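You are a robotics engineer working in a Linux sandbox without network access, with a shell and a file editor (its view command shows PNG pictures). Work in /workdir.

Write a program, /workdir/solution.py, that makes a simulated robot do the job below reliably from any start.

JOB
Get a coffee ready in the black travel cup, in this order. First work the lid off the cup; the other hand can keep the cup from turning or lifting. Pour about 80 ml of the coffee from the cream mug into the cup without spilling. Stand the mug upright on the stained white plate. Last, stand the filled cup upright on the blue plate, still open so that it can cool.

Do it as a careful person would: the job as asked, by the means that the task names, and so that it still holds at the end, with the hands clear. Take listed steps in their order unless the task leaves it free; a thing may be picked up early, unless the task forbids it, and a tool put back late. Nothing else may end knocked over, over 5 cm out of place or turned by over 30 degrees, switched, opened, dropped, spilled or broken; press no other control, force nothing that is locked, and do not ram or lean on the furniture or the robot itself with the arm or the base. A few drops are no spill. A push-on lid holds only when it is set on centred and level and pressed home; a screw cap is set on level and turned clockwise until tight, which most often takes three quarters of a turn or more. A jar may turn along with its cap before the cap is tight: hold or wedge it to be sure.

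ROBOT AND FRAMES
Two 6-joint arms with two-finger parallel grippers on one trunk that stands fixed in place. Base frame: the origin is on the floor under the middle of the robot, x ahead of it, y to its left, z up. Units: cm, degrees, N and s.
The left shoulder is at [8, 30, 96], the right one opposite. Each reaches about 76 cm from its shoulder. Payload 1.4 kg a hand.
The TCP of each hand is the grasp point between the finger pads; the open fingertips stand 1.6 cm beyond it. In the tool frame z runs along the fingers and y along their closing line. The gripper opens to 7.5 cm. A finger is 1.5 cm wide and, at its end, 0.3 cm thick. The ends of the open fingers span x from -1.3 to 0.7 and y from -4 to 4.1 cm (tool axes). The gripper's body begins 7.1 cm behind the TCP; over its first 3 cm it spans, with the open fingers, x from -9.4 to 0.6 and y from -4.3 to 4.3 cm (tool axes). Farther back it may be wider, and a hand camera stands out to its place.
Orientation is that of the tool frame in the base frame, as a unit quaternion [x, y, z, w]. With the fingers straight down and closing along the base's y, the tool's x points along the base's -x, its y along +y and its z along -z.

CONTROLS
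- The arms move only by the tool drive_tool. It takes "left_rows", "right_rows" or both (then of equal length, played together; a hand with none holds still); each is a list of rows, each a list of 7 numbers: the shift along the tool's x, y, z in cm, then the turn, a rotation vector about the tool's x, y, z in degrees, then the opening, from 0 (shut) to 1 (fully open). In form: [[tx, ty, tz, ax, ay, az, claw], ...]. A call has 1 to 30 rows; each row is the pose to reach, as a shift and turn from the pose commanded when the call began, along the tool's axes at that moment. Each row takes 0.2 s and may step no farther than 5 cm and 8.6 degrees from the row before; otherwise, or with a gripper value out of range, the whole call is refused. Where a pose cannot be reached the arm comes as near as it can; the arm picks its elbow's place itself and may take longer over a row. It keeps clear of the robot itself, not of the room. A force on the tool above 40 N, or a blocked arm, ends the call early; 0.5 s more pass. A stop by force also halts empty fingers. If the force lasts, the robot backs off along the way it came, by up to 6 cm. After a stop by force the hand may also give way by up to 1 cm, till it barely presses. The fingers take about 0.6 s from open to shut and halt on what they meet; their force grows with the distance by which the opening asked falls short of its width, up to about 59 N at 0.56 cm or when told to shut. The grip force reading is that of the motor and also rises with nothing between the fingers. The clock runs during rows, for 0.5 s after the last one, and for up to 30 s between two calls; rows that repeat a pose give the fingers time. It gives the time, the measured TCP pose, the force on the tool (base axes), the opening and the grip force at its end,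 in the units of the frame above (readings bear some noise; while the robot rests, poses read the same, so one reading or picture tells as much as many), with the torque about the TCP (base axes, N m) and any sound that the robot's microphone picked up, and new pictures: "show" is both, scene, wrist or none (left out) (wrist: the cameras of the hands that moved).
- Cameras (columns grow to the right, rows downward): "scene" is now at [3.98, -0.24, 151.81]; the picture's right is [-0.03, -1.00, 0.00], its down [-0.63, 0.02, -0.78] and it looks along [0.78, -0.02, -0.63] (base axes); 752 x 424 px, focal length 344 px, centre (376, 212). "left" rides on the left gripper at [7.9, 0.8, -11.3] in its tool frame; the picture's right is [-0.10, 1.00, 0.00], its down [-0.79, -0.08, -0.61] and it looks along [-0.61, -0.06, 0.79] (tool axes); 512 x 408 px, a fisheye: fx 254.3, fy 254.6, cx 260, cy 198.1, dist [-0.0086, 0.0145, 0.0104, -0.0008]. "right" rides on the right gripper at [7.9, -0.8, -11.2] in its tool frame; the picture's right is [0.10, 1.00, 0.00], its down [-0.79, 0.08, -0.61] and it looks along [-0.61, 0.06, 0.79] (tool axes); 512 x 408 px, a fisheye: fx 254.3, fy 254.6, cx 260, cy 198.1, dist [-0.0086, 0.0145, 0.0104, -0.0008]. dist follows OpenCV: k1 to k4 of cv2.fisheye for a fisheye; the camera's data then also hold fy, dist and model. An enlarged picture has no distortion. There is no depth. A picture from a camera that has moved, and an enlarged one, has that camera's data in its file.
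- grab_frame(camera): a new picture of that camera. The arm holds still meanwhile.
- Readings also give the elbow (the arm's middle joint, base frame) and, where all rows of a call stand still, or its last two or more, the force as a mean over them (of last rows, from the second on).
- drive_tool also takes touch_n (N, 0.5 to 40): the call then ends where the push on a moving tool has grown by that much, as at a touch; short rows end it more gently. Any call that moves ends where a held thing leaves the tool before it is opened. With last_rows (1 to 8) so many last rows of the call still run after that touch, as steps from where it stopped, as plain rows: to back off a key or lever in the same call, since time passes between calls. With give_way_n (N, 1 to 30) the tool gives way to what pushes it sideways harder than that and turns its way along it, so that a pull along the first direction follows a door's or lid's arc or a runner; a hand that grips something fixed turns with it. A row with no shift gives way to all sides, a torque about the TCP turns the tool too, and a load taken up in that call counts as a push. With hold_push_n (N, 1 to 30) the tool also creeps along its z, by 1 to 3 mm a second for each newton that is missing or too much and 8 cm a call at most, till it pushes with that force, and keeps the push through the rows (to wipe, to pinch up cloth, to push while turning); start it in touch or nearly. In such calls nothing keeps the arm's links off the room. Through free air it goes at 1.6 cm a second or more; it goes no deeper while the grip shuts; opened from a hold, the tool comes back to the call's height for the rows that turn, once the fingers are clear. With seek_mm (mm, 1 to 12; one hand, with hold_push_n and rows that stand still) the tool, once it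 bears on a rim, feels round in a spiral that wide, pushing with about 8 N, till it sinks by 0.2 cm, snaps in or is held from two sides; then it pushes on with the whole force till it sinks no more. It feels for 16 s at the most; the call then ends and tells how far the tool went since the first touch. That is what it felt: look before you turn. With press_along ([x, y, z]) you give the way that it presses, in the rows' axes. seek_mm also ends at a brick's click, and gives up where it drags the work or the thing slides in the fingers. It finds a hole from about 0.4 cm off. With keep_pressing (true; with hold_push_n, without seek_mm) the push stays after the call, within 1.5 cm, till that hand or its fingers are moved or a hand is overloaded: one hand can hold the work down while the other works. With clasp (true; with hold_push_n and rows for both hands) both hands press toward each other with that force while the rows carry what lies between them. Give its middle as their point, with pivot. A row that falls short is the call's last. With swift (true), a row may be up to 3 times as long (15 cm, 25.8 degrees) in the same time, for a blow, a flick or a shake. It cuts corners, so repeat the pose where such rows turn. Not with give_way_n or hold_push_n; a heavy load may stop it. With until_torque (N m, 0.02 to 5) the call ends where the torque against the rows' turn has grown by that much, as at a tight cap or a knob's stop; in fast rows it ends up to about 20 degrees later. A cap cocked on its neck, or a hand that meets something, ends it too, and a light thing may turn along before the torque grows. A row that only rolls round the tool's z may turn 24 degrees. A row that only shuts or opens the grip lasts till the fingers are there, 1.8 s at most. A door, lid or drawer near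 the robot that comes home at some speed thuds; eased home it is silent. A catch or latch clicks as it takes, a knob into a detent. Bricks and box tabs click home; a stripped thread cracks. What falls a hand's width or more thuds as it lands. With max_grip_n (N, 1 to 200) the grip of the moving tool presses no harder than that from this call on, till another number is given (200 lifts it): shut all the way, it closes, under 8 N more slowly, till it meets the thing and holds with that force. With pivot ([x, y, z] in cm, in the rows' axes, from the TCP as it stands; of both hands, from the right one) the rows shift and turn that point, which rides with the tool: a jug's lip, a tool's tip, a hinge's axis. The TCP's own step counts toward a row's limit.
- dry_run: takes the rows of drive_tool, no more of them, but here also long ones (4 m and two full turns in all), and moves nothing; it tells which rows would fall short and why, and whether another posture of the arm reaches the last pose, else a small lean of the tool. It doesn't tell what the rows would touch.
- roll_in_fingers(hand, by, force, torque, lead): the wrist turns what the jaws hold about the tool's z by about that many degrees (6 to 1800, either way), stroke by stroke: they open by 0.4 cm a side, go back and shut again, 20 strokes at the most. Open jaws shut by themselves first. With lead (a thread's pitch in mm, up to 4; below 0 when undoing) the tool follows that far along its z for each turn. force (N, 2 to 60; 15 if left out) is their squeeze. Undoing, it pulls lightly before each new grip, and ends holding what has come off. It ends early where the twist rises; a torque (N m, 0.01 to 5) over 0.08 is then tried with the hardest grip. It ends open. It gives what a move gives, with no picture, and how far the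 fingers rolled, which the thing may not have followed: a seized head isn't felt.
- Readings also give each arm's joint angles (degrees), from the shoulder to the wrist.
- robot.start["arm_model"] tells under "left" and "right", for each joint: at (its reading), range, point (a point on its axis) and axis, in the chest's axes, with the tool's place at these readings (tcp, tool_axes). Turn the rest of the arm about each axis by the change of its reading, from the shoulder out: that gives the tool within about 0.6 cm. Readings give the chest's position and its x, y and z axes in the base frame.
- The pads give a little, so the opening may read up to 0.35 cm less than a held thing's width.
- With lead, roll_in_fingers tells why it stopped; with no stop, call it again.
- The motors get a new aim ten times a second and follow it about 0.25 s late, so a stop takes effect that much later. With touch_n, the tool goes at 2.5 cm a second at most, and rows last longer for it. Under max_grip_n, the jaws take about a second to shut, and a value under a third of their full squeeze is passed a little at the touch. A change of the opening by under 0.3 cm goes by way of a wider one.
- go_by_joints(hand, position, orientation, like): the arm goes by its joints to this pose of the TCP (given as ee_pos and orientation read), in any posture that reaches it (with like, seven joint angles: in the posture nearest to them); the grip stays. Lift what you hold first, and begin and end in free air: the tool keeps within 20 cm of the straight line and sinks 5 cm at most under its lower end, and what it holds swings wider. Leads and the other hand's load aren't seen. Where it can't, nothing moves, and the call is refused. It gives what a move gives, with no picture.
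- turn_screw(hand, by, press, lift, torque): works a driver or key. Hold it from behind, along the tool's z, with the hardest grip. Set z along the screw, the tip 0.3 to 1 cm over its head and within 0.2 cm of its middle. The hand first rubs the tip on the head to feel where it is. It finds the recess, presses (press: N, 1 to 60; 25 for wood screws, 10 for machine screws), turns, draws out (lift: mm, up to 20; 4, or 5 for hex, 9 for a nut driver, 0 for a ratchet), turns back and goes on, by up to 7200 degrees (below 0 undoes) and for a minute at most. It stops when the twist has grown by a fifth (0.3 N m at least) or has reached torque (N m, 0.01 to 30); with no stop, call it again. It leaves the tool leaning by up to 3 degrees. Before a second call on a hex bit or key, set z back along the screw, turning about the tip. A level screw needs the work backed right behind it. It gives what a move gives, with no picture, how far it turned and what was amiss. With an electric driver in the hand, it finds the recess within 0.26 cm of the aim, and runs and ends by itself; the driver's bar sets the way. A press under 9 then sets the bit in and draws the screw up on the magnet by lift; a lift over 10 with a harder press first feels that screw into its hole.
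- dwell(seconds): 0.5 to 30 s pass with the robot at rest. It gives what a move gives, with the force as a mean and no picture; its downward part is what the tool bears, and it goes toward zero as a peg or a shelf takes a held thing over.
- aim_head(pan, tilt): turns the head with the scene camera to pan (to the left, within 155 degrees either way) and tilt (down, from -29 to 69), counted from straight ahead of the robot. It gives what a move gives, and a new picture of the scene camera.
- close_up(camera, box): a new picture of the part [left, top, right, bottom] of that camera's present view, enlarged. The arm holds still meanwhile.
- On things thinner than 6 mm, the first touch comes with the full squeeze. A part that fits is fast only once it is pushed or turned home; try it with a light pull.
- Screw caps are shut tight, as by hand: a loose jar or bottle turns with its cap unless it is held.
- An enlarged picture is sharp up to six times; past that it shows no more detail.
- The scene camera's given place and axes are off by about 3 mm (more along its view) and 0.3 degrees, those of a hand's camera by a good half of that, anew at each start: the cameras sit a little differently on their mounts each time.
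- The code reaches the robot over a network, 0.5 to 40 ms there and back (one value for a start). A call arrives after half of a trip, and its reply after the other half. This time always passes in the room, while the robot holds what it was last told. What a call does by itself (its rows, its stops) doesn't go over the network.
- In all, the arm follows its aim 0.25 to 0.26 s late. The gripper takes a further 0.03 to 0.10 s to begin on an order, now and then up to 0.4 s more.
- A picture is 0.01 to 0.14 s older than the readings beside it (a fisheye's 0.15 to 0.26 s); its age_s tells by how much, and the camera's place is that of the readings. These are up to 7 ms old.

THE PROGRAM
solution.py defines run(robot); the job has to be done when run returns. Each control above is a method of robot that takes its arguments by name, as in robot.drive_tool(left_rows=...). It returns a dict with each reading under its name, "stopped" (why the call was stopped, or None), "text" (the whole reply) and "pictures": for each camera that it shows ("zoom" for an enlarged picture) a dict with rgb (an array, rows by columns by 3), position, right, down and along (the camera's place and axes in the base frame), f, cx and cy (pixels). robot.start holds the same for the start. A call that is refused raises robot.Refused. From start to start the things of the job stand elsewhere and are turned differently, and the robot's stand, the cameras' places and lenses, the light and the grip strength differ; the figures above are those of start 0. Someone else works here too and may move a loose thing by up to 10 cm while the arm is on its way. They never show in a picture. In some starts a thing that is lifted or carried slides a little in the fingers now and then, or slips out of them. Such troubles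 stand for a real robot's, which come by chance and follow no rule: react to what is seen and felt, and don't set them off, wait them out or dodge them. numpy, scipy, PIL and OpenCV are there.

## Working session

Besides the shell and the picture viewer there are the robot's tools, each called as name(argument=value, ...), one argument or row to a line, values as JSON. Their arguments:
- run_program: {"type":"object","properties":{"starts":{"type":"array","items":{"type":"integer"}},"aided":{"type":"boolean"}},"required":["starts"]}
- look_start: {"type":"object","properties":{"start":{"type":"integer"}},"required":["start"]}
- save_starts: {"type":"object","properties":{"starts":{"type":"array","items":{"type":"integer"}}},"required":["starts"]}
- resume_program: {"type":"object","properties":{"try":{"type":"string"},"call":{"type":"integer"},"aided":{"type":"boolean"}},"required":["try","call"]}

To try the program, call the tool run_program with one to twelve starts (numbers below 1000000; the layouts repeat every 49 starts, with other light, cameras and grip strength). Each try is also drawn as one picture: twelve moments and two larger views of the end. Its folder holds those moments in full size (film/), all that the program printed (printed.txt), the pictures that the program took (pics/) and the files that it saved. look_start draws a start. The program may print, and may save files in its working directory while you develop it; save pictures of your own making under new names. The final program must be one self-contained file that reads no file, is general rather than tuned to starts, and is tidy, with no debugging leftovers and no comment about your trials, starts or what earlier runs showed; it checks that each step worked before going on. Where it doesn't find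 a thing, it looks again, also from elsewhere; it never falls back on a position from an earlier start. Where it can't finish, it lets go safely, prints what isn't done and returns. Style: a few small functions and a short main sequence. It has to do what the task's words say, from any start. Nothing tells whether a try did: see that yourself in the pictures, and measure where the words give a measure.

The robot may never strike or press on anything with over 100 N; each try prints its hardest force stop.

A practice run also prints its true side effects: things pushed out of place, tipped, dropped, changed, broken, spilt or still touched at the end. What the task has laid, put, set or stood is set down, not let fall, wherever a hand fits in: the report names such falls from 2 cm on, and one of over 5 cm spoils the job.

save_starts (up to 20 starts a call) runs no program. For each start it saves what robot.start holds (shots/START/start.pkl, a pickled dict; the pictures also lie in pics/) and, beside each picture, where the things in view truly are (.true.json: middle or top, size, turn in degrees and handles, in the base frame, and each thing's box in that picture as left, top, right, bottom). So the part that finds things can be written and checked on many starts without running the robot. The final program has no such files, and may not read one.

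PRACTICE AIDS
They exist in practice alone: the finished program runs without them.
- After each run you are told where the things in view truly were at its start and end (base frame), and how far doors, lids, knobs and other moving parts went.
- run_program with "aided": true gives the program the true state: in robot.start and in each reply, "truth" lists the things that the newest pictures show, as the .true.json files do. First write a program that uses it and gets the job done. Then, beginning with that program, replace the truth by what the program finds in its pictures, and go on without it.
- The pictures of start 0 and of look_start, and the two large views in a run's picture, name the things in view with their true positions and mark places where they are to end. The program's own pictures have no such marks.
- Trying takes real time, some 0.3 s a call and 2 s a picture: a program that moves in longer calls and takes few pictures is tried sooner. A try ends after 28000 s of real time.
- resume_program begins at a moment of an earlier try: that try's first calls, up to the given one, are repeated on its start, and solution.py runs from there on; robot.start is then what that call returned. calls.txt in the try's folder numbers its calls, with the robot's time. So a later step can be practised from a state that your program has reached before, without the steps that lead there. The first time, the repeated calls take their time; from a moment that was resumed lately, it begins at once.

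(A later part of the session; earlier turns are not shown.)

```bash
cd /workdir && ls && ls src dev runs && wc -l src/*
```

```text
__pycache__
dev
pics
runs
shots
solution.py
src
start0
dev:
a1.py
a2.py
a3.py
a4.py
a5.py
a6.py
a7.py
base.py
build.sh
c1.py
draw.py
e1.py
e2.py
e3.py
e4.py
e5.py
e6.py
e7.py
e8.py
env.py
f1.py
fit.py
g1.py
h1.py
h2.py
h3.py
hooks.py
j.py
layouts.py
lg.sh
mk7.sh
mk8.sh
mkres.py
mont.py
mot.py
p1.py
p2.py
p3.py
pic.py
rec.py
v1.py
v2.py
v3.py
x1.py

runs:
002_start0
003_start5
004_start5
005_start5
006_start5
007_start5
008_start5
009_start5
010_start5
011_start5
012_start5
013_start5
014_start0
014_start11
014_start12
014_start2
014_start4
014_start7
015_start10
015_start13
015_start14
015_start15
015_start16
015_start18
015_start3
015_start6
015_start8
016_start16
017_start14
017_start16
017_start5
017_start8
018_start14
018_start16
018_start65
018_start8
019_start16
019_start65
019_start8
020_start0
020_start10
020_start14
020_start16
020_start5
020_start7
021_start16
022_start16
023_start16

src:
1_geometry.py
2_vision.py
3_arms.py
4_plans.py
6_rig.py
7_steps.py
   85 src/1_geometry.py
  305 src/2_vision.py
  134 src/3_arms.py
  252 src/4_plans.py
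  121 src/6_rig.py
  245 src/7_steps.py
 1142 total
```

```bash
cd /workdir && cat src/1_geometry.py src/2_vision.py
```

```text
"""Open the travel cup, pour 80 ml of coffee into it, and stand mug and cup on their plates.

Lengths are in cm and angles in degrees. A pose is a 4 x 4 matrix in the base frame. A thing's
own frame lies in the middle of its foot with z up; the mug's x points along its handle.
"""
from collections import namedtuple
from itertools import product
from operator import itemgetter

import cv2
import numpy as np
from numpy.linalg import inv, norm
from scipy.optimize import least_squares
from scipy.spatial.transform import Rotation

PORTION = 80.0  # ml
ENOUGH = 70.0  # ml; with less the cup is topped up
WEIR = 100.0  # ml a second over the mug's lip when the coffee stands 1 cm above it
COUNTER = 91.4  # height of the worktop
PLATE_WELL = 0.7  # height of a plate's middle over the worktop
FREE_DEPTH = 28  # behind this much of the worktop the kitchen's other things begin
MUG_BORE, MUG_MOUTH, MUG_FLOOR, MUG_TOP = 3.41, 3.52, 0.68, 9.5
MUG_LIP = np.array([0, 3.7, MUG_TOP])


class Setback(Exception):
    """A step did not work out and has to be tried afresh."""


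# ---------------------------------------------------------------- poses

def unit(v):
    return v / (norm(v, axis=-1, keepdims=True) + 1e-12)


def shift(x=0.0, y=0.0, z=0.0):
    pose = np.eye(4)
    pose[:3, 3] = x, y, z
    return pose


def spin(x=0.0, y=0.0, z=0.0):
    pose = np.eye(4)
    pose[:3, :3] = cv2.Rodrigues(np.radians([x, y, z]))[0]
    return pose


def turn_of(pose):
    return Rotation.from_matrix(pose[:3, :3]).as_rotvec(degrees=True)


def tilt_of(pose):
    return np.degrees(np.arccos(np.clip(pose[2, 2], -1, 1)))


def yaw_of(pose):
    return np.degrees(np.arctan2(pose[1, 0], pose[0, 0]))


def wrap(angle):
    return (angle + 180) % 360 - 180


def apply(pose, points):
    return np.asarray(points) @ pose[:3, :3].T + pose[:3, 3]


def standing(x, y, yaw=0.0, height=0.0):
    return shift(x, y, COUNTER + height) @ spin(z=yaw)


def apart(a, b):
    return norm(a[:2, 3] - b[:2, 3])


def line(a, b, step, turn, least=1):
    """Poses that lead from a to b in steps of at most this length and angle."""
    move, twist = b[:3, 3] - a[:3, 3], turn_of(inv(a) @ b)
    count = max(least, int(np.ceil(max(norm(move) / step, norm(twist) / turn) - 1e-6)))
    return [shift(*move * t) @ a @ spin(*twist * t) for t in np.arange(1, count + 1) / count]


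HOVER, LID_SEAT, PAD = shift(z=4), shift(z=8.9), shift(-0.3, 0, 0.7)


# ---------------------------------------------------------------- outlines in pictures

# profile: (radius, height) round the axis. colour: lightness, yellowness and redness beside the worktop's.
# tint: the worth of a step in these at the outline. shade: that of a step in lightness of either sign.
Shape = namedtuple('Shape', 'profile colour tint shade')
BLACK = (-1.05, -0.05, 0.01), (-3.0, 4.0, 0), 0
SHUT_CUP = Shape([(0, 0), (2.37, 0), (2.53, 0.2), (3.16, 8.9), (3.54, 8.9), (3.56, 10.3), (0, 10.3)], *BLACK)
OPEN_CUP = Shape([(0, 0), (2.37, 0), (2.53, 0.2), (3.25, 10.0), (0, 10.0)], *BLACK)
LID = Shape([(0, 0), (3.54, 0), (3.56, 1.4), (0, 1.4)], *BLACK)
MUG = Shape([(0, 0), (3.25, 0), (3.72, 0.35), (3.84, 1.0), (3.97, 9.3), (3.86, MUG_TOP), (3.63, MUG_TOP),
             (MUG_MOUTH, 9.3), (MUG_BORE, MUG_FLOOR), (0, MUG_FLOOR)], (-0.12, 0.15, 0.04), (0, 22.0, 0), 8)
HANDLE = [(4.4, 0, 7.9), (5.4, 0, 8.1), (6.35, 0, 7.75), (7.0, 0, 6.9), (7.2, 0, 5.7), (6.8, 0, 4.2), (5.75, 0, 2.85),
          (4.4, 0, 2.0)]
HANDLE_HALF = np.array([0.47, 0.7, 0.47])
PLATE = [(0, 0), (6, 0), (9.9, 1.8), (9.9, 2.0), (0, 2.0)]
WHITE_PLATE = Shape(PLATE, (0, 0, 0.04), (5.0, -10.0, 0), 10)
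BLUE_PLATE = Shape(PLATE, (-0.65, -0.37, -0.18), (-1.0, -4.0, -3.0), 0)

# posts: (x, radius, height) of the cylinders that a standing thing fills. balls: (x, y, z, radius) of
# those that a carried thing fills. weight: in N.
Thing = namedtuple('Thing', 'shapes posts balls weight')
THINGS = {
    'blue plate': Thing([BLUE_PLATE], [(0, 10, 2)], np.zeros((0, 4)), 0),
    'white plate': Thing([WHITE_PLATE], [(0, 10, 2)], np.zeros((0, 4)), 0),
    'cup': Thing([SHUT_CUP, OPEN_CUP], [(0, 3.6, 10.3)], np.array([(0, 0, 2.7, 2.9), (0, 0, 7.5, 3.7)]), 1.2),
    'mug': Thing([MUG], [(0, 4, MUG_TOP), (6.2, 1.6, 8.5)],
                 np.array([(0, 0, 4, 4.3), (0, 0, 7, 4.3), (5.8, 0, 5.5, 2)]), 4.5),
    'lid': Thing([LID], [(0, 3.6, 1.4)], np.array([(0, 0, 3, 3.8)]), 0.2),
}


def project(pic, points):
    d = np.asarray(points, float) - pic['position']
    x, y, z = d @ pic['right'], d @ pic['down'], d @ pic['along']
    if pic.get('model') == 'fisheye':
        r = np.hypot(x, y) + 1e-9
        angle = np.arctan2(r, z)
        scale = angle * np.polyval([*pic['dist'][::-1], 1], angle ** 2) / r
    else:
        scale = 1 / np.maximum(z, 0.1)
    return np.stack([pic['cx'] + pic['f'] * x * scale, pic['cy'] + pic.get('fy', pic['f']) * y * scale], -1)


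def in_view(pic, uv):
    return ((uv > 3) & (uv < np.array(pic['rgb'].shape[1::-1]) - 3)).all(-1)


def colours(pic, uv):
    """Lightness, yellowness and redness at these pixels, relative to the pale surfaces in view."""
    if 'colours' not in pic:
        r, g, b = cv2.split(np.log(cv2.GaussianBlur(np.float32(pic['rgb']), (0, 0), 0.8) + 30))
        image = np.dstack([(r + g) / 2, cv2.GaussianBlur(g - b, (0, 0), 1), cv2.GaussianBlur(r - g, (0, 0), 1)])
        some = image[::4, ::4].reshape(-1, 3)
        pic['colours'] = image - np.median(some[some[:, 0] >= np.median(some[:, 0])], 0)
    flat = np.float32(uv - 0.5).reshape(len(uv), -1, 2)
    found = cv2.remap(pic['colours'], flat[..., 0], flat[..., 1], cv2.INTER_LINEAR, borderMode=cv2.BORDER_REPLICATE)
    return found.reshape(*uv.shape[:-1], 3)


def contrast(shape, step):
    return step @ shape.tint + shape.shade * np.abs(step[..., 0])


def contour(shape, eye, gap):
    """Points and normals where the sight from the eye grazes a round thing, in the thing's frame."""
    profile = np.array(shape.profile, float)
    far, along = np.hypot(*eye[:2]), np.diff(profile, axis=0)
    normal = unit(along[:, ::-1] * [1, -1])
    rows = []
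    for k, ((r, z), (nr, nz)) in enumerate(zip(profile, normal)):
        graze = (r - nz * (eye[2] - z) / nr) / far if nr > 1e-6 else 2
        count = int(norm(along[k]) / gap) if abs(graze) < 1 else 0
        rows += [(*(profile[k] + along[k] * (i + 0.5) / count), sign * np.arccos(graze), nr, nz)
                 for i in range(count) for sign in (-1, 1)]
        if k and normal[k - 1, 0] * nz > normal[k - 1, 1] * nr:
            angles = np.arange(-np.pi, np.pi, gap / r)
            facing = np.c_[far * np.cos(angles) - r, np.full(len(angles), eye[2] - z)] @ normal[k - 1:k + 1].T
            rows += [(r, z, a, *unit(np.abs(f[::-1]) @ normal[k - 1:k + 1]))
                     for a, f in zip(angles, facing) if f[0] * f[1] < 0]
    r, z, angle, nr, nz = np.array(rows).T
    c, s = np.cos(angle + np.arctan2(eye[1], eye[0])), np.sin(angle + np.arctan2(eye[1], eye[0]))
    points, normals = np.c_[r * c, r * s, z], np.c_[nr * c, nr * s, nz]
    sight = points[:, None] + unit(eye - points)[:, None] * np.arange(0 if shape.shade else -6, 8, 0.3)[:, None]
    outside = profile[1:profile[:, 1].argmax() + 1]
    wall = np.interp(sight[..., 2], outside[:, 1], outside[:, 0], 0, 0) * (sight[..., 2] < outside[-1, 1] - 0.2)
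    free = (np.hypot(sight[..., 0], sight[..., 1]) > wall - 0.05).all(1)
    return points[free], normals[free]


def hidden(pic, points, balls):
    """Which points have one of the balls (x, y, z, radius) between them and the camera."""
    sight, centres = points - pic['position'], balls[:, :3] - pic['position']
    depth = unit(sight) @ centres.T
    met = (centres ** 2).sum(1) - depth ** 2 < balls[:, 3] ** 2
    return (met & (depth > 3) & (depth < norm(sight, axis=-1)[..., None])).any(-1)


def outline(pic, shape, pose, balls=None, gap=0.3):
    """The visible outline: its points in the room, their pixels and the outward pixel normals."""
    points, normals = contour(shape, apply(inv(pose), pic['position']), gap)
    points, normals = apply(pose, points), normals @ pose[:3, :3].T
    uv = project(pic, points)
    tangent = project(pic, points + 0.01 * unit(np.cross(normals, points - pic['position']))) - uv
    keep = np.ones(len(uv), bool) if balls is None else in_view(pic, uv) & ~hidden(pic, points, balls)
    return points[keep], uv[keep], unit(tangent[keep, ::-1] * [-1, 1])


def edge_offsets(pic, shape, uv, out, reach):
    """How far outward the thing's edge lies from each outline pixel, and how clear it is."""
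    steps = np.arange(-reach - 1.5, reach + 1.6, 0.5)
    across = colours(pic, uv[:, None] + out[:, None] * steps[:, None])
    strength, steps = np.maximum(contrast(shape, across[:, :-6] - across[:, 6:]), 1e-6), steps[3:-3]
    peak = strength >= np.maximum(np.roll(strength, 1, 1), np.roll(strength, -1, 1))
    best = (np.tanh(strength) * peak * np.exp(-0.7 * (steps / reach) ** 2)).argmax(1)[:, None]
    clear = np.take_along_axis(strength, best, 1)
    weight = np.maximum(strength - 0.6 * clear, 0) * (np.abs(np.arange(len(steps)) - best) <= 3)
    return (weight * steps).sum(1) / weight.sum(1), np.tanh(clear[:, 0])


def slide(pic, shape, pose, balls, span, depths=(1.0,)):
    """Swing the pose round the camera, by up to span pixels, to where its outline meets most edges."""
    eye, ticks = pic['position'], np.arange(-span, span + 1, 3.0)
    moves = np.array(list(product(ticks, ticks)))
    middle = apply(pose, [0, 0, np.max(shape.profile, 0)[1] / 2])
    best = -1.0, np.zeros(2), pose
    for depth in depths:
        trial = shift(*(middle - eye) * (depth - 1)) @ pose
        _, uv, out = outline(pic, shape, trial, balls, 0.45)
        if len(uv):
            at = uv + moves[:, None]
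            score = np.tanh(contrast(shape, colours(pic, at - 2.5 * out) - colours(pic, at + 2.5 * out))).mean(1)
            if score.max() > best[0]:
                best = score.max(), moves[score.argmax()], trial
    axes = np.array([pic['right'], pic['down']])
    rate = project(pic, middle + np.cross(np.radians(axes), middle - eye)) - project(pic, middle)
    return shift(*eye) @ spin(*np.linalg.solve(rate.T, best[1]) @ axes) @ shift(*-eye) @ best[2]


def refine(pic, shape, pose, balls, expected, spread):
    """Fit the outline to the edges. spread: how far x, y, z and the tilt may lie from the expected pose.

    Returns the pose and the share of the visible outline that lies on a clear edge.
    """
    prior = 1 / np.r_[spread[:3], np.radians([spread[3]] * 3)]
    for reach in (8, 6, 4, 3, 3):
        points, uv, out = outline(pic, shape, pose, balls)
        if len(uv) < 25:
            return pose, 0.0
        offset, clear = edge_offsets(pic, shape, uv, out, reach)
        rate = np.stack([((project(pic, points + 0.01 * e) - uv) * out).sum(1) * 100 for e in np.eye(3)], 1)
        jacobian = np.c_[rate, np.cross(points - pose[:3, 3], rate)]
        away = np.r_[pose[:3, 3] - expected[:3, 3], np.radians(turn_of(pose @ inv(expected)))]
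        step = np.zeros(6)
        for scale in reach / np.array([1, 2, 3, 4, 4]):
            weight = 0.4 * clear / np.sqrt(1 + ((offset - jacobian @ step) / scale) ** 4)
            step = np.linalg.lstsq(np.vstack([jacobian * weight[:, None], np.diag(prior)]),
                                   np.r_[offset * weight, -prior * away], rcond=None)[0]
        pose = shift(*pose[:3, 3] + step[:3]) @ spin(*np.degrees(step[3:])) @ shift(*-pose[:3, 3]) @ pose
    return pose, np.mean((np.abs(offset - jacobian @ step) < 1.5) & (clear > 0.3))


def fit(pic, shape, guess, balls, span, spread=(1, 1, 0.5, 0.3), depths=(1.0,)):
    return refine(pic, shape, slide(pic, shape, guess, balls, span, depths), balls, guess, spread)


def worktop_edge(pic):
    """The x of the worktop's front, which shows as the farthest step from dark cabinets to pale."""
    x, y = np.meshgrid(np.arange(20, 66, 0.25), np.arange(-40, 40), indexing='ij')
    light = np.median(colours(pic, project(pic, np.dstack([x, y, 0 * x + COUNTER - 3.8])))[..., 0], 1)
    dark = np.flatnonzero(light < -0.75)
    if not len(dark):
        raise Setback("the worktop's edge is not in sight")
    return x[dark[-1], 0]


def likeness(pic, shape, pose):
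    """The share of what lies inside the outline that has the thing's colour."""
    uv = outline(pic, shape, pose)[1]
    inner = np.vstack([uv.mean(0) + (uv - uv.mean(0)) * k for k in (0.6, 0.8)])
    return np.mean(norm((colours(pic, inner) - shape.colour) / [0.55, 0.08, 0.07], axis=1) < 1)


def scan(pic, shape, edge, balls):
    """The places on the worktop where a thing of this shape may stand, the likeliest first."""
    moves = np.array(list(product(np.arange(-4, 4, 0.4), np.arange(-4, 4, 0.4), [0])))
    found, places = [], []
    for x, y in product(edge + np.arange(5, FREE_DEPTH + 10, 8), range(-56, 57, 8)):
        points, _, out = outline(pic, shape, standing(x, y), None, 0.15 * np.max(shape.profile, 0)[0])
        uv, free = project(pic, points + moves[:, None]), ~hidden(pic, points + moves[:, None], balls)
        edges = np.tanh(contrast(shape, colours(pic, uv - 1.7 * out) - colours(pic, uv + 1.7 * out)) / 2)
        score = (edges * free).sum(1) / np.maximum(free.sum(1), 0.6 * len(points))
        pose = shift(*moves[score.argmax()]) @ standing(x, y)
        found.append((score.max() * likeness(pic, shape, pose), pose))
    for score, pose in sorted(found, key=lambda hit: -hit[0]):
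        if score > 0.1 and all(apart(pose, other) > 5 for other in places):
            places.append(pose)
    return places[:4]


def handle_edges(pic, mug):
    """How clearly the picture shows the pale top and the two sides of the handle of a mug in this pose."""
    bow = np.linspace(0, len(HANDLE) - 1, 40)
    bow = np.stack([np.interp(bow, range(len(HANDLE)), c) for c in np.transpose(HANDLE)], 1)
    sight = unit(apply(inv(mug), pic['position']) - bow)
    across = unit(np.cross(np.gradient(bow, axis=0), sight))
    sides = []
    for out in (across, -across):
        points = bow + unit(out * HANDLE_HALF) * HANDLE_HALF
        ray = points[:, None] + sight[:, None] * np.arange(0, 14, 0.3)[:, None]
        free = ((norm(ray[..., :2], axis=-1) > 4.2) | (ray[..., 2] > MUG_TOP + 0.2)).all(1)
        uv = project(pic, apply(mug, points[:, None] + out[:, None] * np.arange(-0.25, 0.26, 0.05)[:, None]))
        seen = colours(pic, uv)
        step = seen[:, :-4] - seen[:, 4:]
        clear = np.tanh(np.maximum(contrast(MUG, step), 8 * np.abs(step[..., 0])).max(1))
        sides.append((clear - 0.45) @ free / np.sqrt(free.sum() + 1) - free.mean())
    rim, top = colours(pic, project(pic, apply(mug, [(3.75, 0, MUG_TOP), (6.2, 0, 8.3)])))[:, 0]
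    return min(sides) - 5 * np.clip(rim - top - 0.12, 0, 0.4)


def with_handle(pic, mug):
    return max((mug @ spin(z=yaw) for yaw in np.arange(-180, 180, 1.5)), key=lambda pose: handle_edges(pic, pose))


def camera_shift(pic, hand, width):
    """How far along the tool's y a hand's camera sits off its given place, by the fingers' edges, or None."""
    back, offsets = np.linspace(0.5, 3, 12), []
    for sign in (1, -1):
        edge = np.c_[-0.6 - 0.9 * back, np.full(12, sign * width / 2), 1.6 - back]
        uv = project(pic, apply(hand, edge))
        inward = project(pic, apply(hand, edge - [0, sign, 0])) - uv
        offset, clear = edge_offsets(pic, LID, uv, unit(inward), 12)
        if np.median(clear) < 0.8:
            return None
        offsets.append(np.median((offset / norm(inward, axis=1))[clear > 0.7]))
    return (offsets[0] - offsets[1]) / 2 if abs(sum(offsets)) < 0.35 else None


def coffee_edge(pic, mug):
    """Sight lines to the outline of the dark coffee in a tilted mug."""
    colours(pic, np.zeros((1, 2)))
    ring = [(4.4 * np.cos(a), 4.4 * np.sin(a), MUG_TOP) for a in np.linspace(0, 2 * np.pi, 30)]
    mouth = cv2.fillPoly(np.zeros(pic['rgb'].shape[:2], np.uint8), [np.int32(project(pic, apply(mug, ring)))], 1)
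    dark = cv2.morphologyEx(np.uint8(pic['colours'][..., 0] < -1.15), cv2.MORPH_OPEN, np.ones((5, 5)))
    count, labels = cv2.connectedComponents(dark)
    inside = np.bincount(labels.ravel(), np.where(mouth, 1.0, -0.5).ravel() * dark.ravel(), count)
    if inside.max() < 1000:
        raise Setback('the coffee in the mug is not in sight')
    edge = cv2.findContours(np.uint8(labels == inside.argmax()), cv2.RETR_EXTERNAL, cv2.CHAIN_APPROX_NONE)[0][0]
    uv = (edge[::4, 0] + 0.5 - [pic['cx'], pic['cy']]) / pic['f']
    return pic['along'] + uv @ [pic['right'], pic['down']]


def gauge(pic, expected):
    """The pose of the tilted mug and the millilitres in it.

    The coffee's outline is made by the near rim, by the wall and by the floor, which fixes both.
    """
    rays, eye = coffee_edge(pic, expected), pic['position']

    def pose(x):
        return shift(*x[:3]) @ expected @ shift(z=5) @ spin(*x[3:5]) @ shift(z=-5)

    def misfit(x, scale):
        mug = pose(x)
        mouth = eye + rays * ((apply(mug, [0, 0, MUG_TOP - 0.1]) - eye) @ mug[:3, 2] / (rays @ mug[:3, 2:3]))
        mouth, level = apply(inv(mug), [mouth, eye + rays * (mug[2, 3] + x[5] - eye[2]) / rays[:, 2:]])
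        outside = np.max([np.hypot(*mouth.T[:2]) - MUG_MOUTH, np.hypot(*level.T[:2]) - MUG_BORE,
                          MUG_FLOOR - level[:, 2]], 0)
        return np.r_[0.4 * np.arcsinh(outside / scale), x[:3] / 1.5, x[3:5] / 5]

    rough = [least_squares(misfit, [0, 0, 0, tilt, 0, level], args=[0.3]).x for tilt in (-5, 5) for level in (1, 3)]
    best = min((least_squares(misfit, x, args=[0.04]) for x in rough), key=lambda found: found.cost)
    if np.median(np.abs(best.fun)) > 0.4:
        raise Setback('the coffee in the mug cannot be made out')
    return pose(best.x), mug_volume(tilt_of(pose(best.x)), best.x[5])


# ---------------------------------------------------------------- coffee

def mug_volume(tilt, level):
    """Millilitres in the tilted mug when the coffee stands this high over the middle of its foot."""
    z = np.arange(MUG_FLOOR - 0.16, MUG_TOP, 0.1)
    wet = np.subtract.outer(level, z * np.cos(np.radians(tilt))) / (MUG_BORE * np.sin(np.radians(tilt)))
    wet = np.clip(wet, -1, 1)
    return 0.1 * MUG_BORE ** 2 * (np.arccos(-wet) + wet * np.sqrt(1 - wet ** 2)).sum(-1)


def lip_height(tilt):
    return MUG_TOP * np.cos(np.radians(tilt)) - MUG_MOUTH * np.sin(np.radians(tilt))


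def remainder(volume, tilts):
    """What stays in the mug after these rows of tilts. The lip works as a round weir."""
    heads = np.linspace(0, 2.5, 11)
    for tilt in np.interp(np.arange(0, len(tilts) - 1, 0.25), range(len(tilts)), tilts):
        volume -= 0.05 * WEIR * np.interp(volume, mug_volume(tilt, lip_height(tilt) + heads), heads) ** 2
    return volume


def stroke(ready, volume, portion):
    """Rows of tilts that pour the portion. They are brisk, since a thin stream runs down the mug's side."""
    rises = [np.linspace(ready, peak, 1 + int(np.ceil((peak - ready) / 7.8))) for peak in np.arange(ready + 5, 92, 0.5)]
    return min((np.r_[rise, rise[::-1]] for rise in rises), key=lambda t: abs(volume - remainder(volume, t) - portion))
```

```bash
cd /workdir && cat src/3_arms.py src/4_plans.py
```

```text
# ---------------------------------------------------------------- arms

AXES = np.eye(3)[[2, 1, 1, 1, 2, 0]]
LINKS = [shift(2), shift(z=26.4) @ spin(y=-103.76), shift(25.22) @ spin(y=13.76), shift(7.4), shift(),
         spin(y=90) @ shift(4.44, 0, 16.6)]
LOWEST, HIGHEST = np.array([(-120, 120), (-70, 110), (26, 172), (-87.5, 87.5), (-86, 86), (-117.5, 117.5)]).T
STIFFNESS = np.radians([8000, 8000, 8000, 1000, 1000, 1000])  # N cm a degree
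PALM = np.array([(x, y, -8.6, 2.8) for x in (-2, -7) for y in (-2.3, 2.3)]
                + [(-4.4, 0, -13, 3.8), (-4.4, 0, -18, 4.5), (2.5, 0, -10, 1.6), (5.5, 0, -11, 1.6), (8.7, 0, -12.3, 2.1)])
HAND = np.vstack([PALM, [(x, sign * y, z, r) for sign in (-1, 1) for x, y, z, r in
                         [(-1.5, 4.2, -1.8, 1.4), (-1.4, 5.6, -5.8, 2), (-5.5, 5.6, -5.8, 2)]]])


def chain(side, q):
    """The frames of the six joints, and last that of the tool."""
    frames = [shift(6, 30 * side, 96)]
    for axis, angle, link in zip(AXES, q, LINKS):
        frames.append(frames[-1] @ spin(*axis * angle) @ link)
    return np.array(frames)


def joints(side, poses):
    """The joint angles for one tool pose or an array of them."""
    x, y, z, _ = np.moveaxis(poses @ inv(LINKS[-1])[:, 3] - [6, 30 * side, 96, 0], -1, 0)
    pan, rows = np.arctan2(y, x), np.moveaxis(poses, (-2, -1), (0, 1))
    ahead, across = rows[0] * np.cos(pan) + rows[1] * np.sin(pan), rows[1] * np.cos(pan) - rows[0] * np.sin(pan)
    pitch = np.arctan2(-rows[2, 2], ahead[2])
    out, up = np.hypot(x, y) - 2 - 7.4 * np.cos(pitch), z + 7.4 * np.sin(pitch)
    bend = np.arccos(np.clip((out ** 2 + up ** 2 - 26.4 ** 2 - 25.22 ** 2) / (2 * 26.4 * 25.22), -1, 0.975))
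    lean = np.arctan2(out, up) - np.arctan2(25.22 * np.sin(bend), 26.4 + 25.22 * np.cos(bend))
    q = pan, lean, bend, pitch - lean - bend, np.arcsin(np.clip(across[2], -1, 1)), np.arctan2(*across[:2])
    return np.degrees(np.stack(q, -1)) + [0, 0, 13.76, 76.24, 0, 0]


def balls_at(pose, balls):
    return np.c_[apply(pose, balls[:, :3]), balls[:, 3]]


def raised(side, q):
    """The posture with shoulder and elbow lifted until the hand passes over all that stands on the worktop."""
    for angle in np.arange(0, 40, 0.5):
        high = np.clip(q - angle * np.array([0, 1, np.interp(q[2], (90, 140), (0, 1)), 0, 0, 0]), LOWEST, HIGHEST)
        if (balls_at(chain(side, high)[-1], HAND) @ [0, 0, 1, -1]).min() > COUNTER + 16:
            break
    return high


class Arm:
    """goal: where the tool is meant to be. aim: what the soft joints are told in order to get it there."""

    def __init__(self, rig, name, side):
        self.rig, self.name, self.side = rig, name, side
        self.goal = self.aim = self.pose
        self.claw, self.trim = 1.0, np.zeros(6)
        self.weight, self.weight_at, self.droop = 0.0, np.zeros(3), 0.0
        self.move = self.grasp = self.load = self.way_out = None
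        self.camera_shifts = []

    @property
    def pose(self):
        turn = Rotation.from_quat(self.rig.now[self.name + '_orientation']).as_rotvec(degrees=True)
        return shift(*self.rig.now[self.name + '_ee_pos']) @ spin(*turn)

    @property
    def width(self):
        return self.rig.now[self.name + '_gripper_width']

    def body(self):
        """Balls that fill the arm, the hand and the fingers."""
        fingers = [(-0.2 - 0.4 * back, sign * (self.width / 2 + 0.2 + 0.24 * back), 1.4 - back, 0.45 + 0.25 * back)
                   for back in np.arange(0, 7.5, 0.6) for sign in (-1, 1)]
        bends = chain(self.side, joints(self.side, self.pose))[1:5, :3, 3]
        links = np.linspace(bends[:-1], bends[1:], 6, endpoint=False).reshape(-1, 3)
        return np.vstack([balls_at(self.pose, np.vstack([PALM, fingers])), np.c_[links, np.full(len(links), 5)]])

    def aim_for(self, goal, weight):
        q = joints(self.side, goal)
        frames = chain(self.side, q)[:6]
        axes = np.einsum('kij,kj->ki', frames[:, :3, :3], AXES)
        sag = weight * np.cross(axes, apply(goal, self.weight_at) - frames[:, :3, 3])[:, 2] / STIFFNESS
        return chain(self.side, np.clip(q + sag + self.trim, LOWEST, HIGHEST))[-1]

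    def rows(self, aims):
        moves, self.aim = inv(self.aim) @ np.array(aims), aims[-1]
        return {self.name + '_rows': [np.r_[move[:3, 3], turn_of(move), self.claw].tolist() for move in moves]}

    def follow(self, goals, weight=None):
        """Pass through the goals, one a row, while the weight that the arm allows for changes to the given one."""
        weights = np.linspace(self.weight, self.weight if weight is None else weight, len(goals) + 1)
        aims = [self.aim]
        for self.goal, self.weight in zip(goals, weights[1:]):
            aims += line(aims[-1], self.aim_for(self.goal, self.weight), 4.8, 8.4)
        for k in range(1, len(aims), 24):
            self.rig.drive(**self.rows(aims[k:k + 24]))

    def glide(self, goal, step=1.2, weight=None):
        self.follow(line(self.goal, goal, step, 4 * step, 1 if weight is None else 5), weight)

    def settle(self, tolerance=0.12):
        """Work against the joints' friction until the tool reads its goal."""
        for _ in range(4):
            if np.abs((inv(self.goal) @ self.pose)[:3, 3] / [2, 1, 2]).max() < tolerance:
                return
            self.trim += np.clip(joints(self.side, self.goal) - joints(self.side, self.pose), -1.5, 1.5)
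            self.follow([self.goal])

    def relax(self):
        """Stop pushing: take the place where the tool is as its goal."""
        self.trim = np.zeros(6)
        self.glide(self.pose)

    def swing(self, *postures):
        self.trim, path = np.zeros(6), [joints(self.side, self.goal)]
        for q in postures:
            count = 2 + int(np.abs(q - path[-1]) @ [1.3, 1.3, 1, 0.8, 0.8, 0.8] / 5.5)
            path += list(np.linspace(path[-1], q, count)[1:])
        self.follow([chain(self.side, q)[-1] for q in path[1:]])

    def fly(self, q):
        """Take the empty hand up and across until it hovers over this posture."""
        self.swing(*[raised(self.side, p) for p in np.linspace(joints(self.side, self.goal), q, 7)])

    def park(self):
        q = np.array([45 * self.side, -12, 92, 75, 0, 0])
        if self.goal[2, 3] < COUNTER:
            self.glide(shift(z=COUNTER + 10 - self.goal[2, 3]) @ self.goal, 2.5)
        if np.abs(joints(self.side, self.goal) - q).max() > 5:
            self.fly(q)

    def grip(self, claw, force=200):
        self.claw = claw
        self.rig.drive(**self.rows([self.aim] * 3), max_grip_n=force)


# ---------------------------------------------------------------- plans

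LEFT, RIGHT = 1, -1
AROUND = range(-180, 180, 10)


def approaches(place, start, headings, dips, pad=shift()):
    """Ways to a grasp in the thing's frame, each as three tool poses: standing off, half way in, gripping.

    place: where the pads grip, and start: where they come from, both as (ahead, left, up) of the heading.
    """
    return np.array([[spin(z=heading) @ shift(*place + np.multiply(start, t)) @ spin(y=90 + dip) @ pad
                      for t in (1, 0.5, 0)] for dip in dips for heading in headings])


# claw: the opening on the way in. force: of the grip, in N. widths: what the grip reads when it is right.
Hold = namedtuple('Hold', 'side claw force widths ways')
BY_WAIST = Hold(RIGHT, 1, 45, (5.2, 6.5), np.vstack([
    approaches((-0.2, 0, z), (-7, 0, 1.7), range(68, 118, 2), [dip], spin(z=180))
    for z, dip in ((4.7, 42), (5.1, 38), (4.4, 46), (4.9, 46), (5.4, 42), (5.3, 46))]))
BY_LID = Hold(LEFT, 1, 45, (6.6, 7.3),
              approaches((-0.4, 0, 9.8), (-6.5, 0, 0), range(-110, -25, 5), (25, 30, 20, 35, 15)))
BY_TOP = Hold(RIGHT, 1, 40, (5.9, 7.3),
              approaches((0, 0, 9.8), (-6.5, 0, 1), AROUND, (40, 35, 45, 30, 25, 20, 15), shift(1.8, 0, 0.8)))
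BY_HANDLE = Hold(LEFT, 0.7, 200, (0.9, 2.1), np.vstack([
    approaches((-out, 0, z), (-5.5, 0, 1.5), [180], [dip])
    for out, z, dip in ((7.5, 3.8, 38), (7.5, 3.9, 43), (7.7, 4.2, 34), (8.0, 5.0, 30), (8.1, 5.4, 27))]))
BY_RIM = Hold(LEFT, 0.45, 200, (0.25, 1.6), np.vstack([
    approaches((0.15, y, 9.9 - 0.025 * dip), (-2, 0, 6), AROUND, [dip])
    for dip in (50, 45, 55, 40, 35, 30, 25) for y in (-3.55, 3.55)]))
BY_RIM = BY_RIM._replace(ways=BY_RIM.ways[BY_RIM.ways[:, 2, 0, 3] < 2])
POUR_YAWS = np.arange(95, 141, 5)

# way: the approach in the room. start: the thing's pose once the fingers have shut. end: where it is to go.
Move = namedtuple('Move', 'name hold way start end')


def tipped(cup, yaw, tilt):
    """The mug's pose on its way from upright beside the cup to pouring over its middle."""
    tilts = (0, 35, 45, 55, 68, 80, 95)
    short = np.interp(tilt, tilts, (8.5, 6, 1.9, 1.1, 1.1, 1.1, 0.9))
    above = np.interp(tilt, tilts, (3.5, 3.8, 3.6, 3.0, 2.4, 1.9, 1.7))
    lip = shift(*cup[:3, 3]) @ spin(z=yaw + max(0, 42 - tilt)) @ shift(0, -short, 10 + above)
    return lip @ spin(x=-tilt) @ shift(*-MUG_LIP)


def turned(poses, yaws):
    return (np.reshape(poses, (-1, 1, 4, 4)) @ [spin(z=yaw) for yaw in yaws]).reshape(-1, 4, 4)


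def less(scores, cost):
    return scores / (1 + cost)


class Room:
    """The worktop's front edge and the poses of the things on it."""

    def __init__(self, edge, poses):
        self.edge, self.poses = edge, poses

    def without(self, *names):
        return Room(self.edge, {name: pose for name, pose in self.poses.items() if name not in names})

    def having(self, **poses):
        return Room(self.edge, {**self.poses, **poses})

    def resting(self, name, pose):
        """The pose of a thing that stands upright at this place, on the worktop or on a plate."""
        plates = [plate for other, plate in self.without(name).poses.items() if 'plate' in other]
        height = PLATE_WELL * any(apart(pose, plate) < 8 for plate in plates)
        return standing(*pose[:2, 3], yaw_of(pose) if name == 'mug' else 0, height)

    def gap(self, poses, balls, worktop=True):
        """How far the balls stay from everything, for each of the poses that they ride on."""
        x, y, z = np.moveaxis(np.float32(poses[..., :3, :3] @ balls[:, :3].T + poses[..., :3, 3:]), -2, 0)
        gap = np.hypot(np.maximum(self.edge + FREE_DEPTH + 6 - x, 0), np.maximum(z - COUNTER - 8, 0))
        if worktop:
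            gap = np.minimum(gap, 0.4 + np.hypot(np.maximum(self.edge - 1 - x, 0), np.maximum(z - COUNTER, 0)))
        for name, pose in self.poses.items():
            for out, radius, height in THINGS[name].posts:
                px, py, top = apply(pose, [out, 0, height])
                beside = np.hypot(x - px, y - py) - radius
                gap = np.minimum(gap, np.hypot(np.maximum(beside, 0), np.maximum(z - top, 0)))
        return (gap - balls[:, 3]).min(-1)

    def ease(self, side, ways):
        """1 for a way of tool poses with plenty of reach and room, falling to 0 and below for one without."""
        q = joints(side, ways)
        slack, bend = np.minimum(q - LOWEST, HIGHEST - q).min(-1), (q[..., 2] - 30) / 28
        space = np.interp(self.gap(ways, HAND), (-1, 0.6, 1.4, 3), (-1, 0, 0.15, 1))
        return np.min([(slack - 2) / 12, bend * abs(bend), space], (0, -1))

    def spots(self, name, ys, yaws=(0,), margin=2):
        """Free places for a thing on the front part of the worktop."""
        xs = self.edge + np.arange(THINGS[name].posts[0][1] + 1.7, FREE_DEPTH - 5, 2)
        spots = turned([standing(x, y) for x in xs for y in ys], yaws)
        return spots[self.without(name).gap(spots, THINGS[name].balls, False) > margin]

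    def route(self, side, name, grasp, start, end):
        """Poses of a held thing from start to end: straight, else round what is in the way, else over it."""
        room, middle = self.without(name), line(start, end, np.inf, np.inf, 2)[0]
        detours = sorted(product(range(-18, 19, 6), range(-18, 19, 6), (0, 5, 10)), key=lambda d: norm(d) + 4 * d[2])
        for x, y, z in detours:
            path = [start]
            for corner in (shift(z=z) @ start, shift(x, y, z) @ middle, shift(z=z) @ end, end):
                path += line(path[-1], corner, 2, 5, 0)
            path = np.array(path)
            gaps = room.gap(path, THINGS[name].balls, False)
            limit = min(0, room.ease(side, path[[0, -1]] @ grasp) - 0.1)
            if room.ease(side, path @ grasp) > limit and gaps.min() > min(1.5, gaps[0] - 0.2, gaps[-1] - 0.2):
                return path
        return None

    def grasps(self, name, hold):
        """The workable grasps of a thing with their ease. A handle that is gripped askew swings into line."""
        found = []
        for skew in range(-32, 33, 8) if hold.ways is BY_HANDLE.ways else [0]:
            start = self.poses[name] @ shift(6.8) @ spin(z=skew) @ shift(-6.8)
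            ease = less(self.without(name).ease(hold.side, start @ hold.ways), (skew / 10) ** 2)
            if not skew or self.without(name).gap(start, THINGS[name].balls, False) > 1:
                found += [(e, Move(name, hold, start @ way, start, None)) for e, way in zip(ease, hold.ways) if e > 0]
        return found

    def easiest(self, name, hold):
        grasps = self.grasps(name, hold)
        if not grasps:
            raise Setback(f'the {name} is out of reach')
        return max(grasps, key=lambda grasp: grasp[0])[1]

    def best_end(self, grasps, ends, worth=1.0):
        """The best move from one of the grasps to one of the end poses, or None."""
        options = []
        for ease, move in grasps if len(ends) else []:
            out, _, grasp = inv(move.start) @ move.way
            turn = np.arccos(np.clip(ends[:, :3, 0] @ move.start[:3, 0], -1, 1))
            scores = self.without(move.name).ease(move.hold.side, ends[:, None] @ [out, HOVER @ grasp, grasp])
            scores = less(np.minimum(scores, ease) * worth, turn / 15)
            options.append((scores.max(), move._replace(end=ends[scores.argmax()]), grasp))
        for score, move, grasp in sorted(options, key=lambda option: -option[0])[:8]:
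            start, end = HOVER @ move.start, HOVER @ move.end
            if score > 0 and self.route(move.hold.side, move.name, grasp, start, end) is not None:
                return move
        return None

    def transfer(self, name, holds, ends, worth=1.0):
        move = self.best_end([grasp for hold in holds for grasp in self.grasps(name, hold)], ends, worth)
        turn = abs(yaw_of(inv(move.start) @ move.end)) if move and name == 'mug' else 0
        return move if move and (apart(move.start, move.end) > 2.4 or turn > 15) else None


def on_plate(room, plate):
    """Poses in which a thing stands on this plate, with their worth: its middle is best."""
    places = [shift(-short, 0, PLATE_WELL) @ room.poses[plate] for short in (0, 1.8)]
    return turned(places, AROUND), np.repeat([1, 0.15], len(AROUND))


def opening_ease(room, cups):
    """For each place of the cup, the ease of each pair of a hold on its waist and a grasp of its lid."""
    hold, pull = (room.without('cup').ease(by.side, cups[:, None, None] @ by.ways) for by in (BY_WAIST, BY_LID))
    between = np.degrees(np.arccos(np.clip(-BY_WAIST.ways[:, 0, :3, 1] @ BY_LID.ways[:, 0, :3, 1].T, -1, 1)))
    knuckles = BY_WAIST.ways[:, 2, 2] @ [0, 0, -5.5, 1]
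    fingers = (between - 141) / 16 - np.maximum(knuckles - 8.4, 0)[:, None]
    return np.minimum(np.minimum(hold[:, :, None], pull[:, None]), fingers)


def pouring_ease(room, cups, grasp=BY_HANDLE.ways[0, 2]):
    """For each place of the cup, the ease of pouring from each side. The head has to see into the mug."""
    ways = np.array([[tipped(shift(), yaw, tilt) @ grasp for tilt in (0, 35, 55, 75, 92)] for yaw in POUR_YAWS])
    aside = np.abs(POUR_YAWS - 108 - np.degrees(np.arctan2(cups[:, 1, 3:], cups[:, 0, 3:] - 4)))
    ease = room.without('mug', 'cup').ease(LEFT, cups[:, None, None] @ ways)
    return less(np.minimum(ease, (27 - aside) / 8), aside / 100)


def working_ease(room, cups, shut):
    """How well each place of the cup serves for what is still to be done with it."""
    ease = pouring_ease(room, cups).max(1)
    return np.minimum(ease, opening_ease(room, cups).max((1, 2))) if shut else ease


def stations(room, shut):
    """Places to work on the cup, with their worth: its own, unless others are clearly better."""
    cup = room.poses['cup'][None]
    own = working_ease(room, cup, shut)
    if own[0] < 0.55:
        spots = room.spots('cup', np.arange(-24, 12, 1.5))
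        worth = less(working_ease(room, spots, shut), norm((spots - cup)[:, :2, 3], axis=1) / 200)
        better = worth > max(1.6 * own[0], 0)
        if better.any():
            return spots[better], worth[better]
    return cup[own > 0], own[own > 0]


def mug_move(room, shut):
    """A move that leaves the mug out of the way, with its handle toward the left hand."""
    cups, worth = stations(room.without('mug'), shut)
    if not len(cups):
        return None
    cup = cups[worth.argmax()]
    later, spots = room.having(cup=cup).without('mug'), room.spots('mug', range(-4, 36, 3), range(110, 200, 15))
    askew = turned(spots, (-12, 0, 12))[:, None] @ BY_HANDLE.ways[0]
    worth = np.minimum(np.maximum(later.ease(LEFT, askew), -0.5).reshape(-1, 3).mean(1),
                       (later.gap(spots, THINGS['mug'].balls, False) - 2) / 2)
    spots, worth = spots[worth > 0], worth[worth > 0]
    if shut:
        worth = worth * [opening_ease(later.having(mug=spot), cup[None]).max() for spot in spots]
    worth = less(worth, norm(spots[:, :2, 3] - room.poses['mug'][:2, 3], axis=1) / 150)
    return room.transfer('mug', [BY_HANDLE, BY_RIM], spots[worth > 0], worth[worth > 0])


def mug_turn(room):
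    """A move of either hand that brings the mug's handle part of the way toward the left hand."""
    def awkward(mug):
        return abs(wrap(yaw_of(mug) - 155)) + 12 * max(apart(mug, shift(8, 30)) - 56, 0)

    spots = room.spots('mug', range(-4, 36, 4), range(-180, 180, 20))
    gain = awkward(room.poses['mug']) - np.array([awkward(spot) for spot in spots])
    worth = np.clip(gain / 150, 0, 1) * np.clip(room.without('mug').gap(spots, THINGS['mug'].balls, False) / 6, 0, 1)
    holds = [hold._replace(side=side) for hold in (BY_HANDLE, BY_RIM) for side in (LEFT, RIGHT)]
    return room.transfer('mug', holds, spots[gain > 25], worth[gain > 25])


def preparation(room, shut):
    """A move that makes the cup easier to open and to fill, or None."""
    cups, worth = stations(room, shut)
    handy = max((ease for ease, _ in room.grasps('mug', BY_HANDLE)), default=0)
    hindered = worth.max(initial=0) < 0.4 * stations(room.without('mug'), shut)[1].max(initial=0)
    move = mug_move(room, shut) if handy < 0.4 or hindered else None
    if not move and handy < 0.1:
        move = mug_turn(room)
    if not move and len(cups) and apart(cups[0], room.poses['cup']):
        ends = turned(cups, range(-40, 41, 20))
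        move = room.transfer('cup', [BY_TOP], ends, np.repeat(worth, 5)) or mug_move(room, shut)
    return move


def lid_place(room, grasp):
    """A pose in which the lid can be laid on the worktop. It may lean, so that the hand's camera stays clear."""
    heading = yaw_of(grasp @ spin(y=-90))
    spots = room.spots('lid', np.arange(-24, room.poses['white plate'][1, 3] + 15, 1.5), range(-70, 31, 20), 1)
    leans = np.array([0, 8, 16, 24, 32])
    ends = spots[:, None] @ [shift(z=3.55 * np.sin(np.radians(a))) @ spin(y=a) @ spin(z=-heading) for a in leans]
    ease = room.ease(LEFT, np.stack([ends, HOVER @ ends, shift(-5, 0, 4) @ ends], 2) @ grasp)
    to_handle = room.easiest('mug', BY_HANDLE).way
    space = np.min([room.gap(spots, THINGS['lid'].balls, False), 2 * (spots[:, 0, 3] - room.edge - 3),
                    [3 * Room(np.inf, {'lid': spot}).gap(to_handle, HAND).min() - 5 for spot in spots]], 0)
    far = norm(spots[:, :2, 3] - room.poses['cup'][:2, 3], axis=1)
    scores = less(np.maximum(ease, 0) * np.clip(space / 5, 0, 1)[:, None], (leans / 35) ** 2 + (far[:, None] / 28) ** 2)
    if not scores.size or scores.max() <= 0:
        raise Setback('there is no free place for the lid')
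    return ends[np.unravel_index(scores.argmax(), scores.shape)]
```

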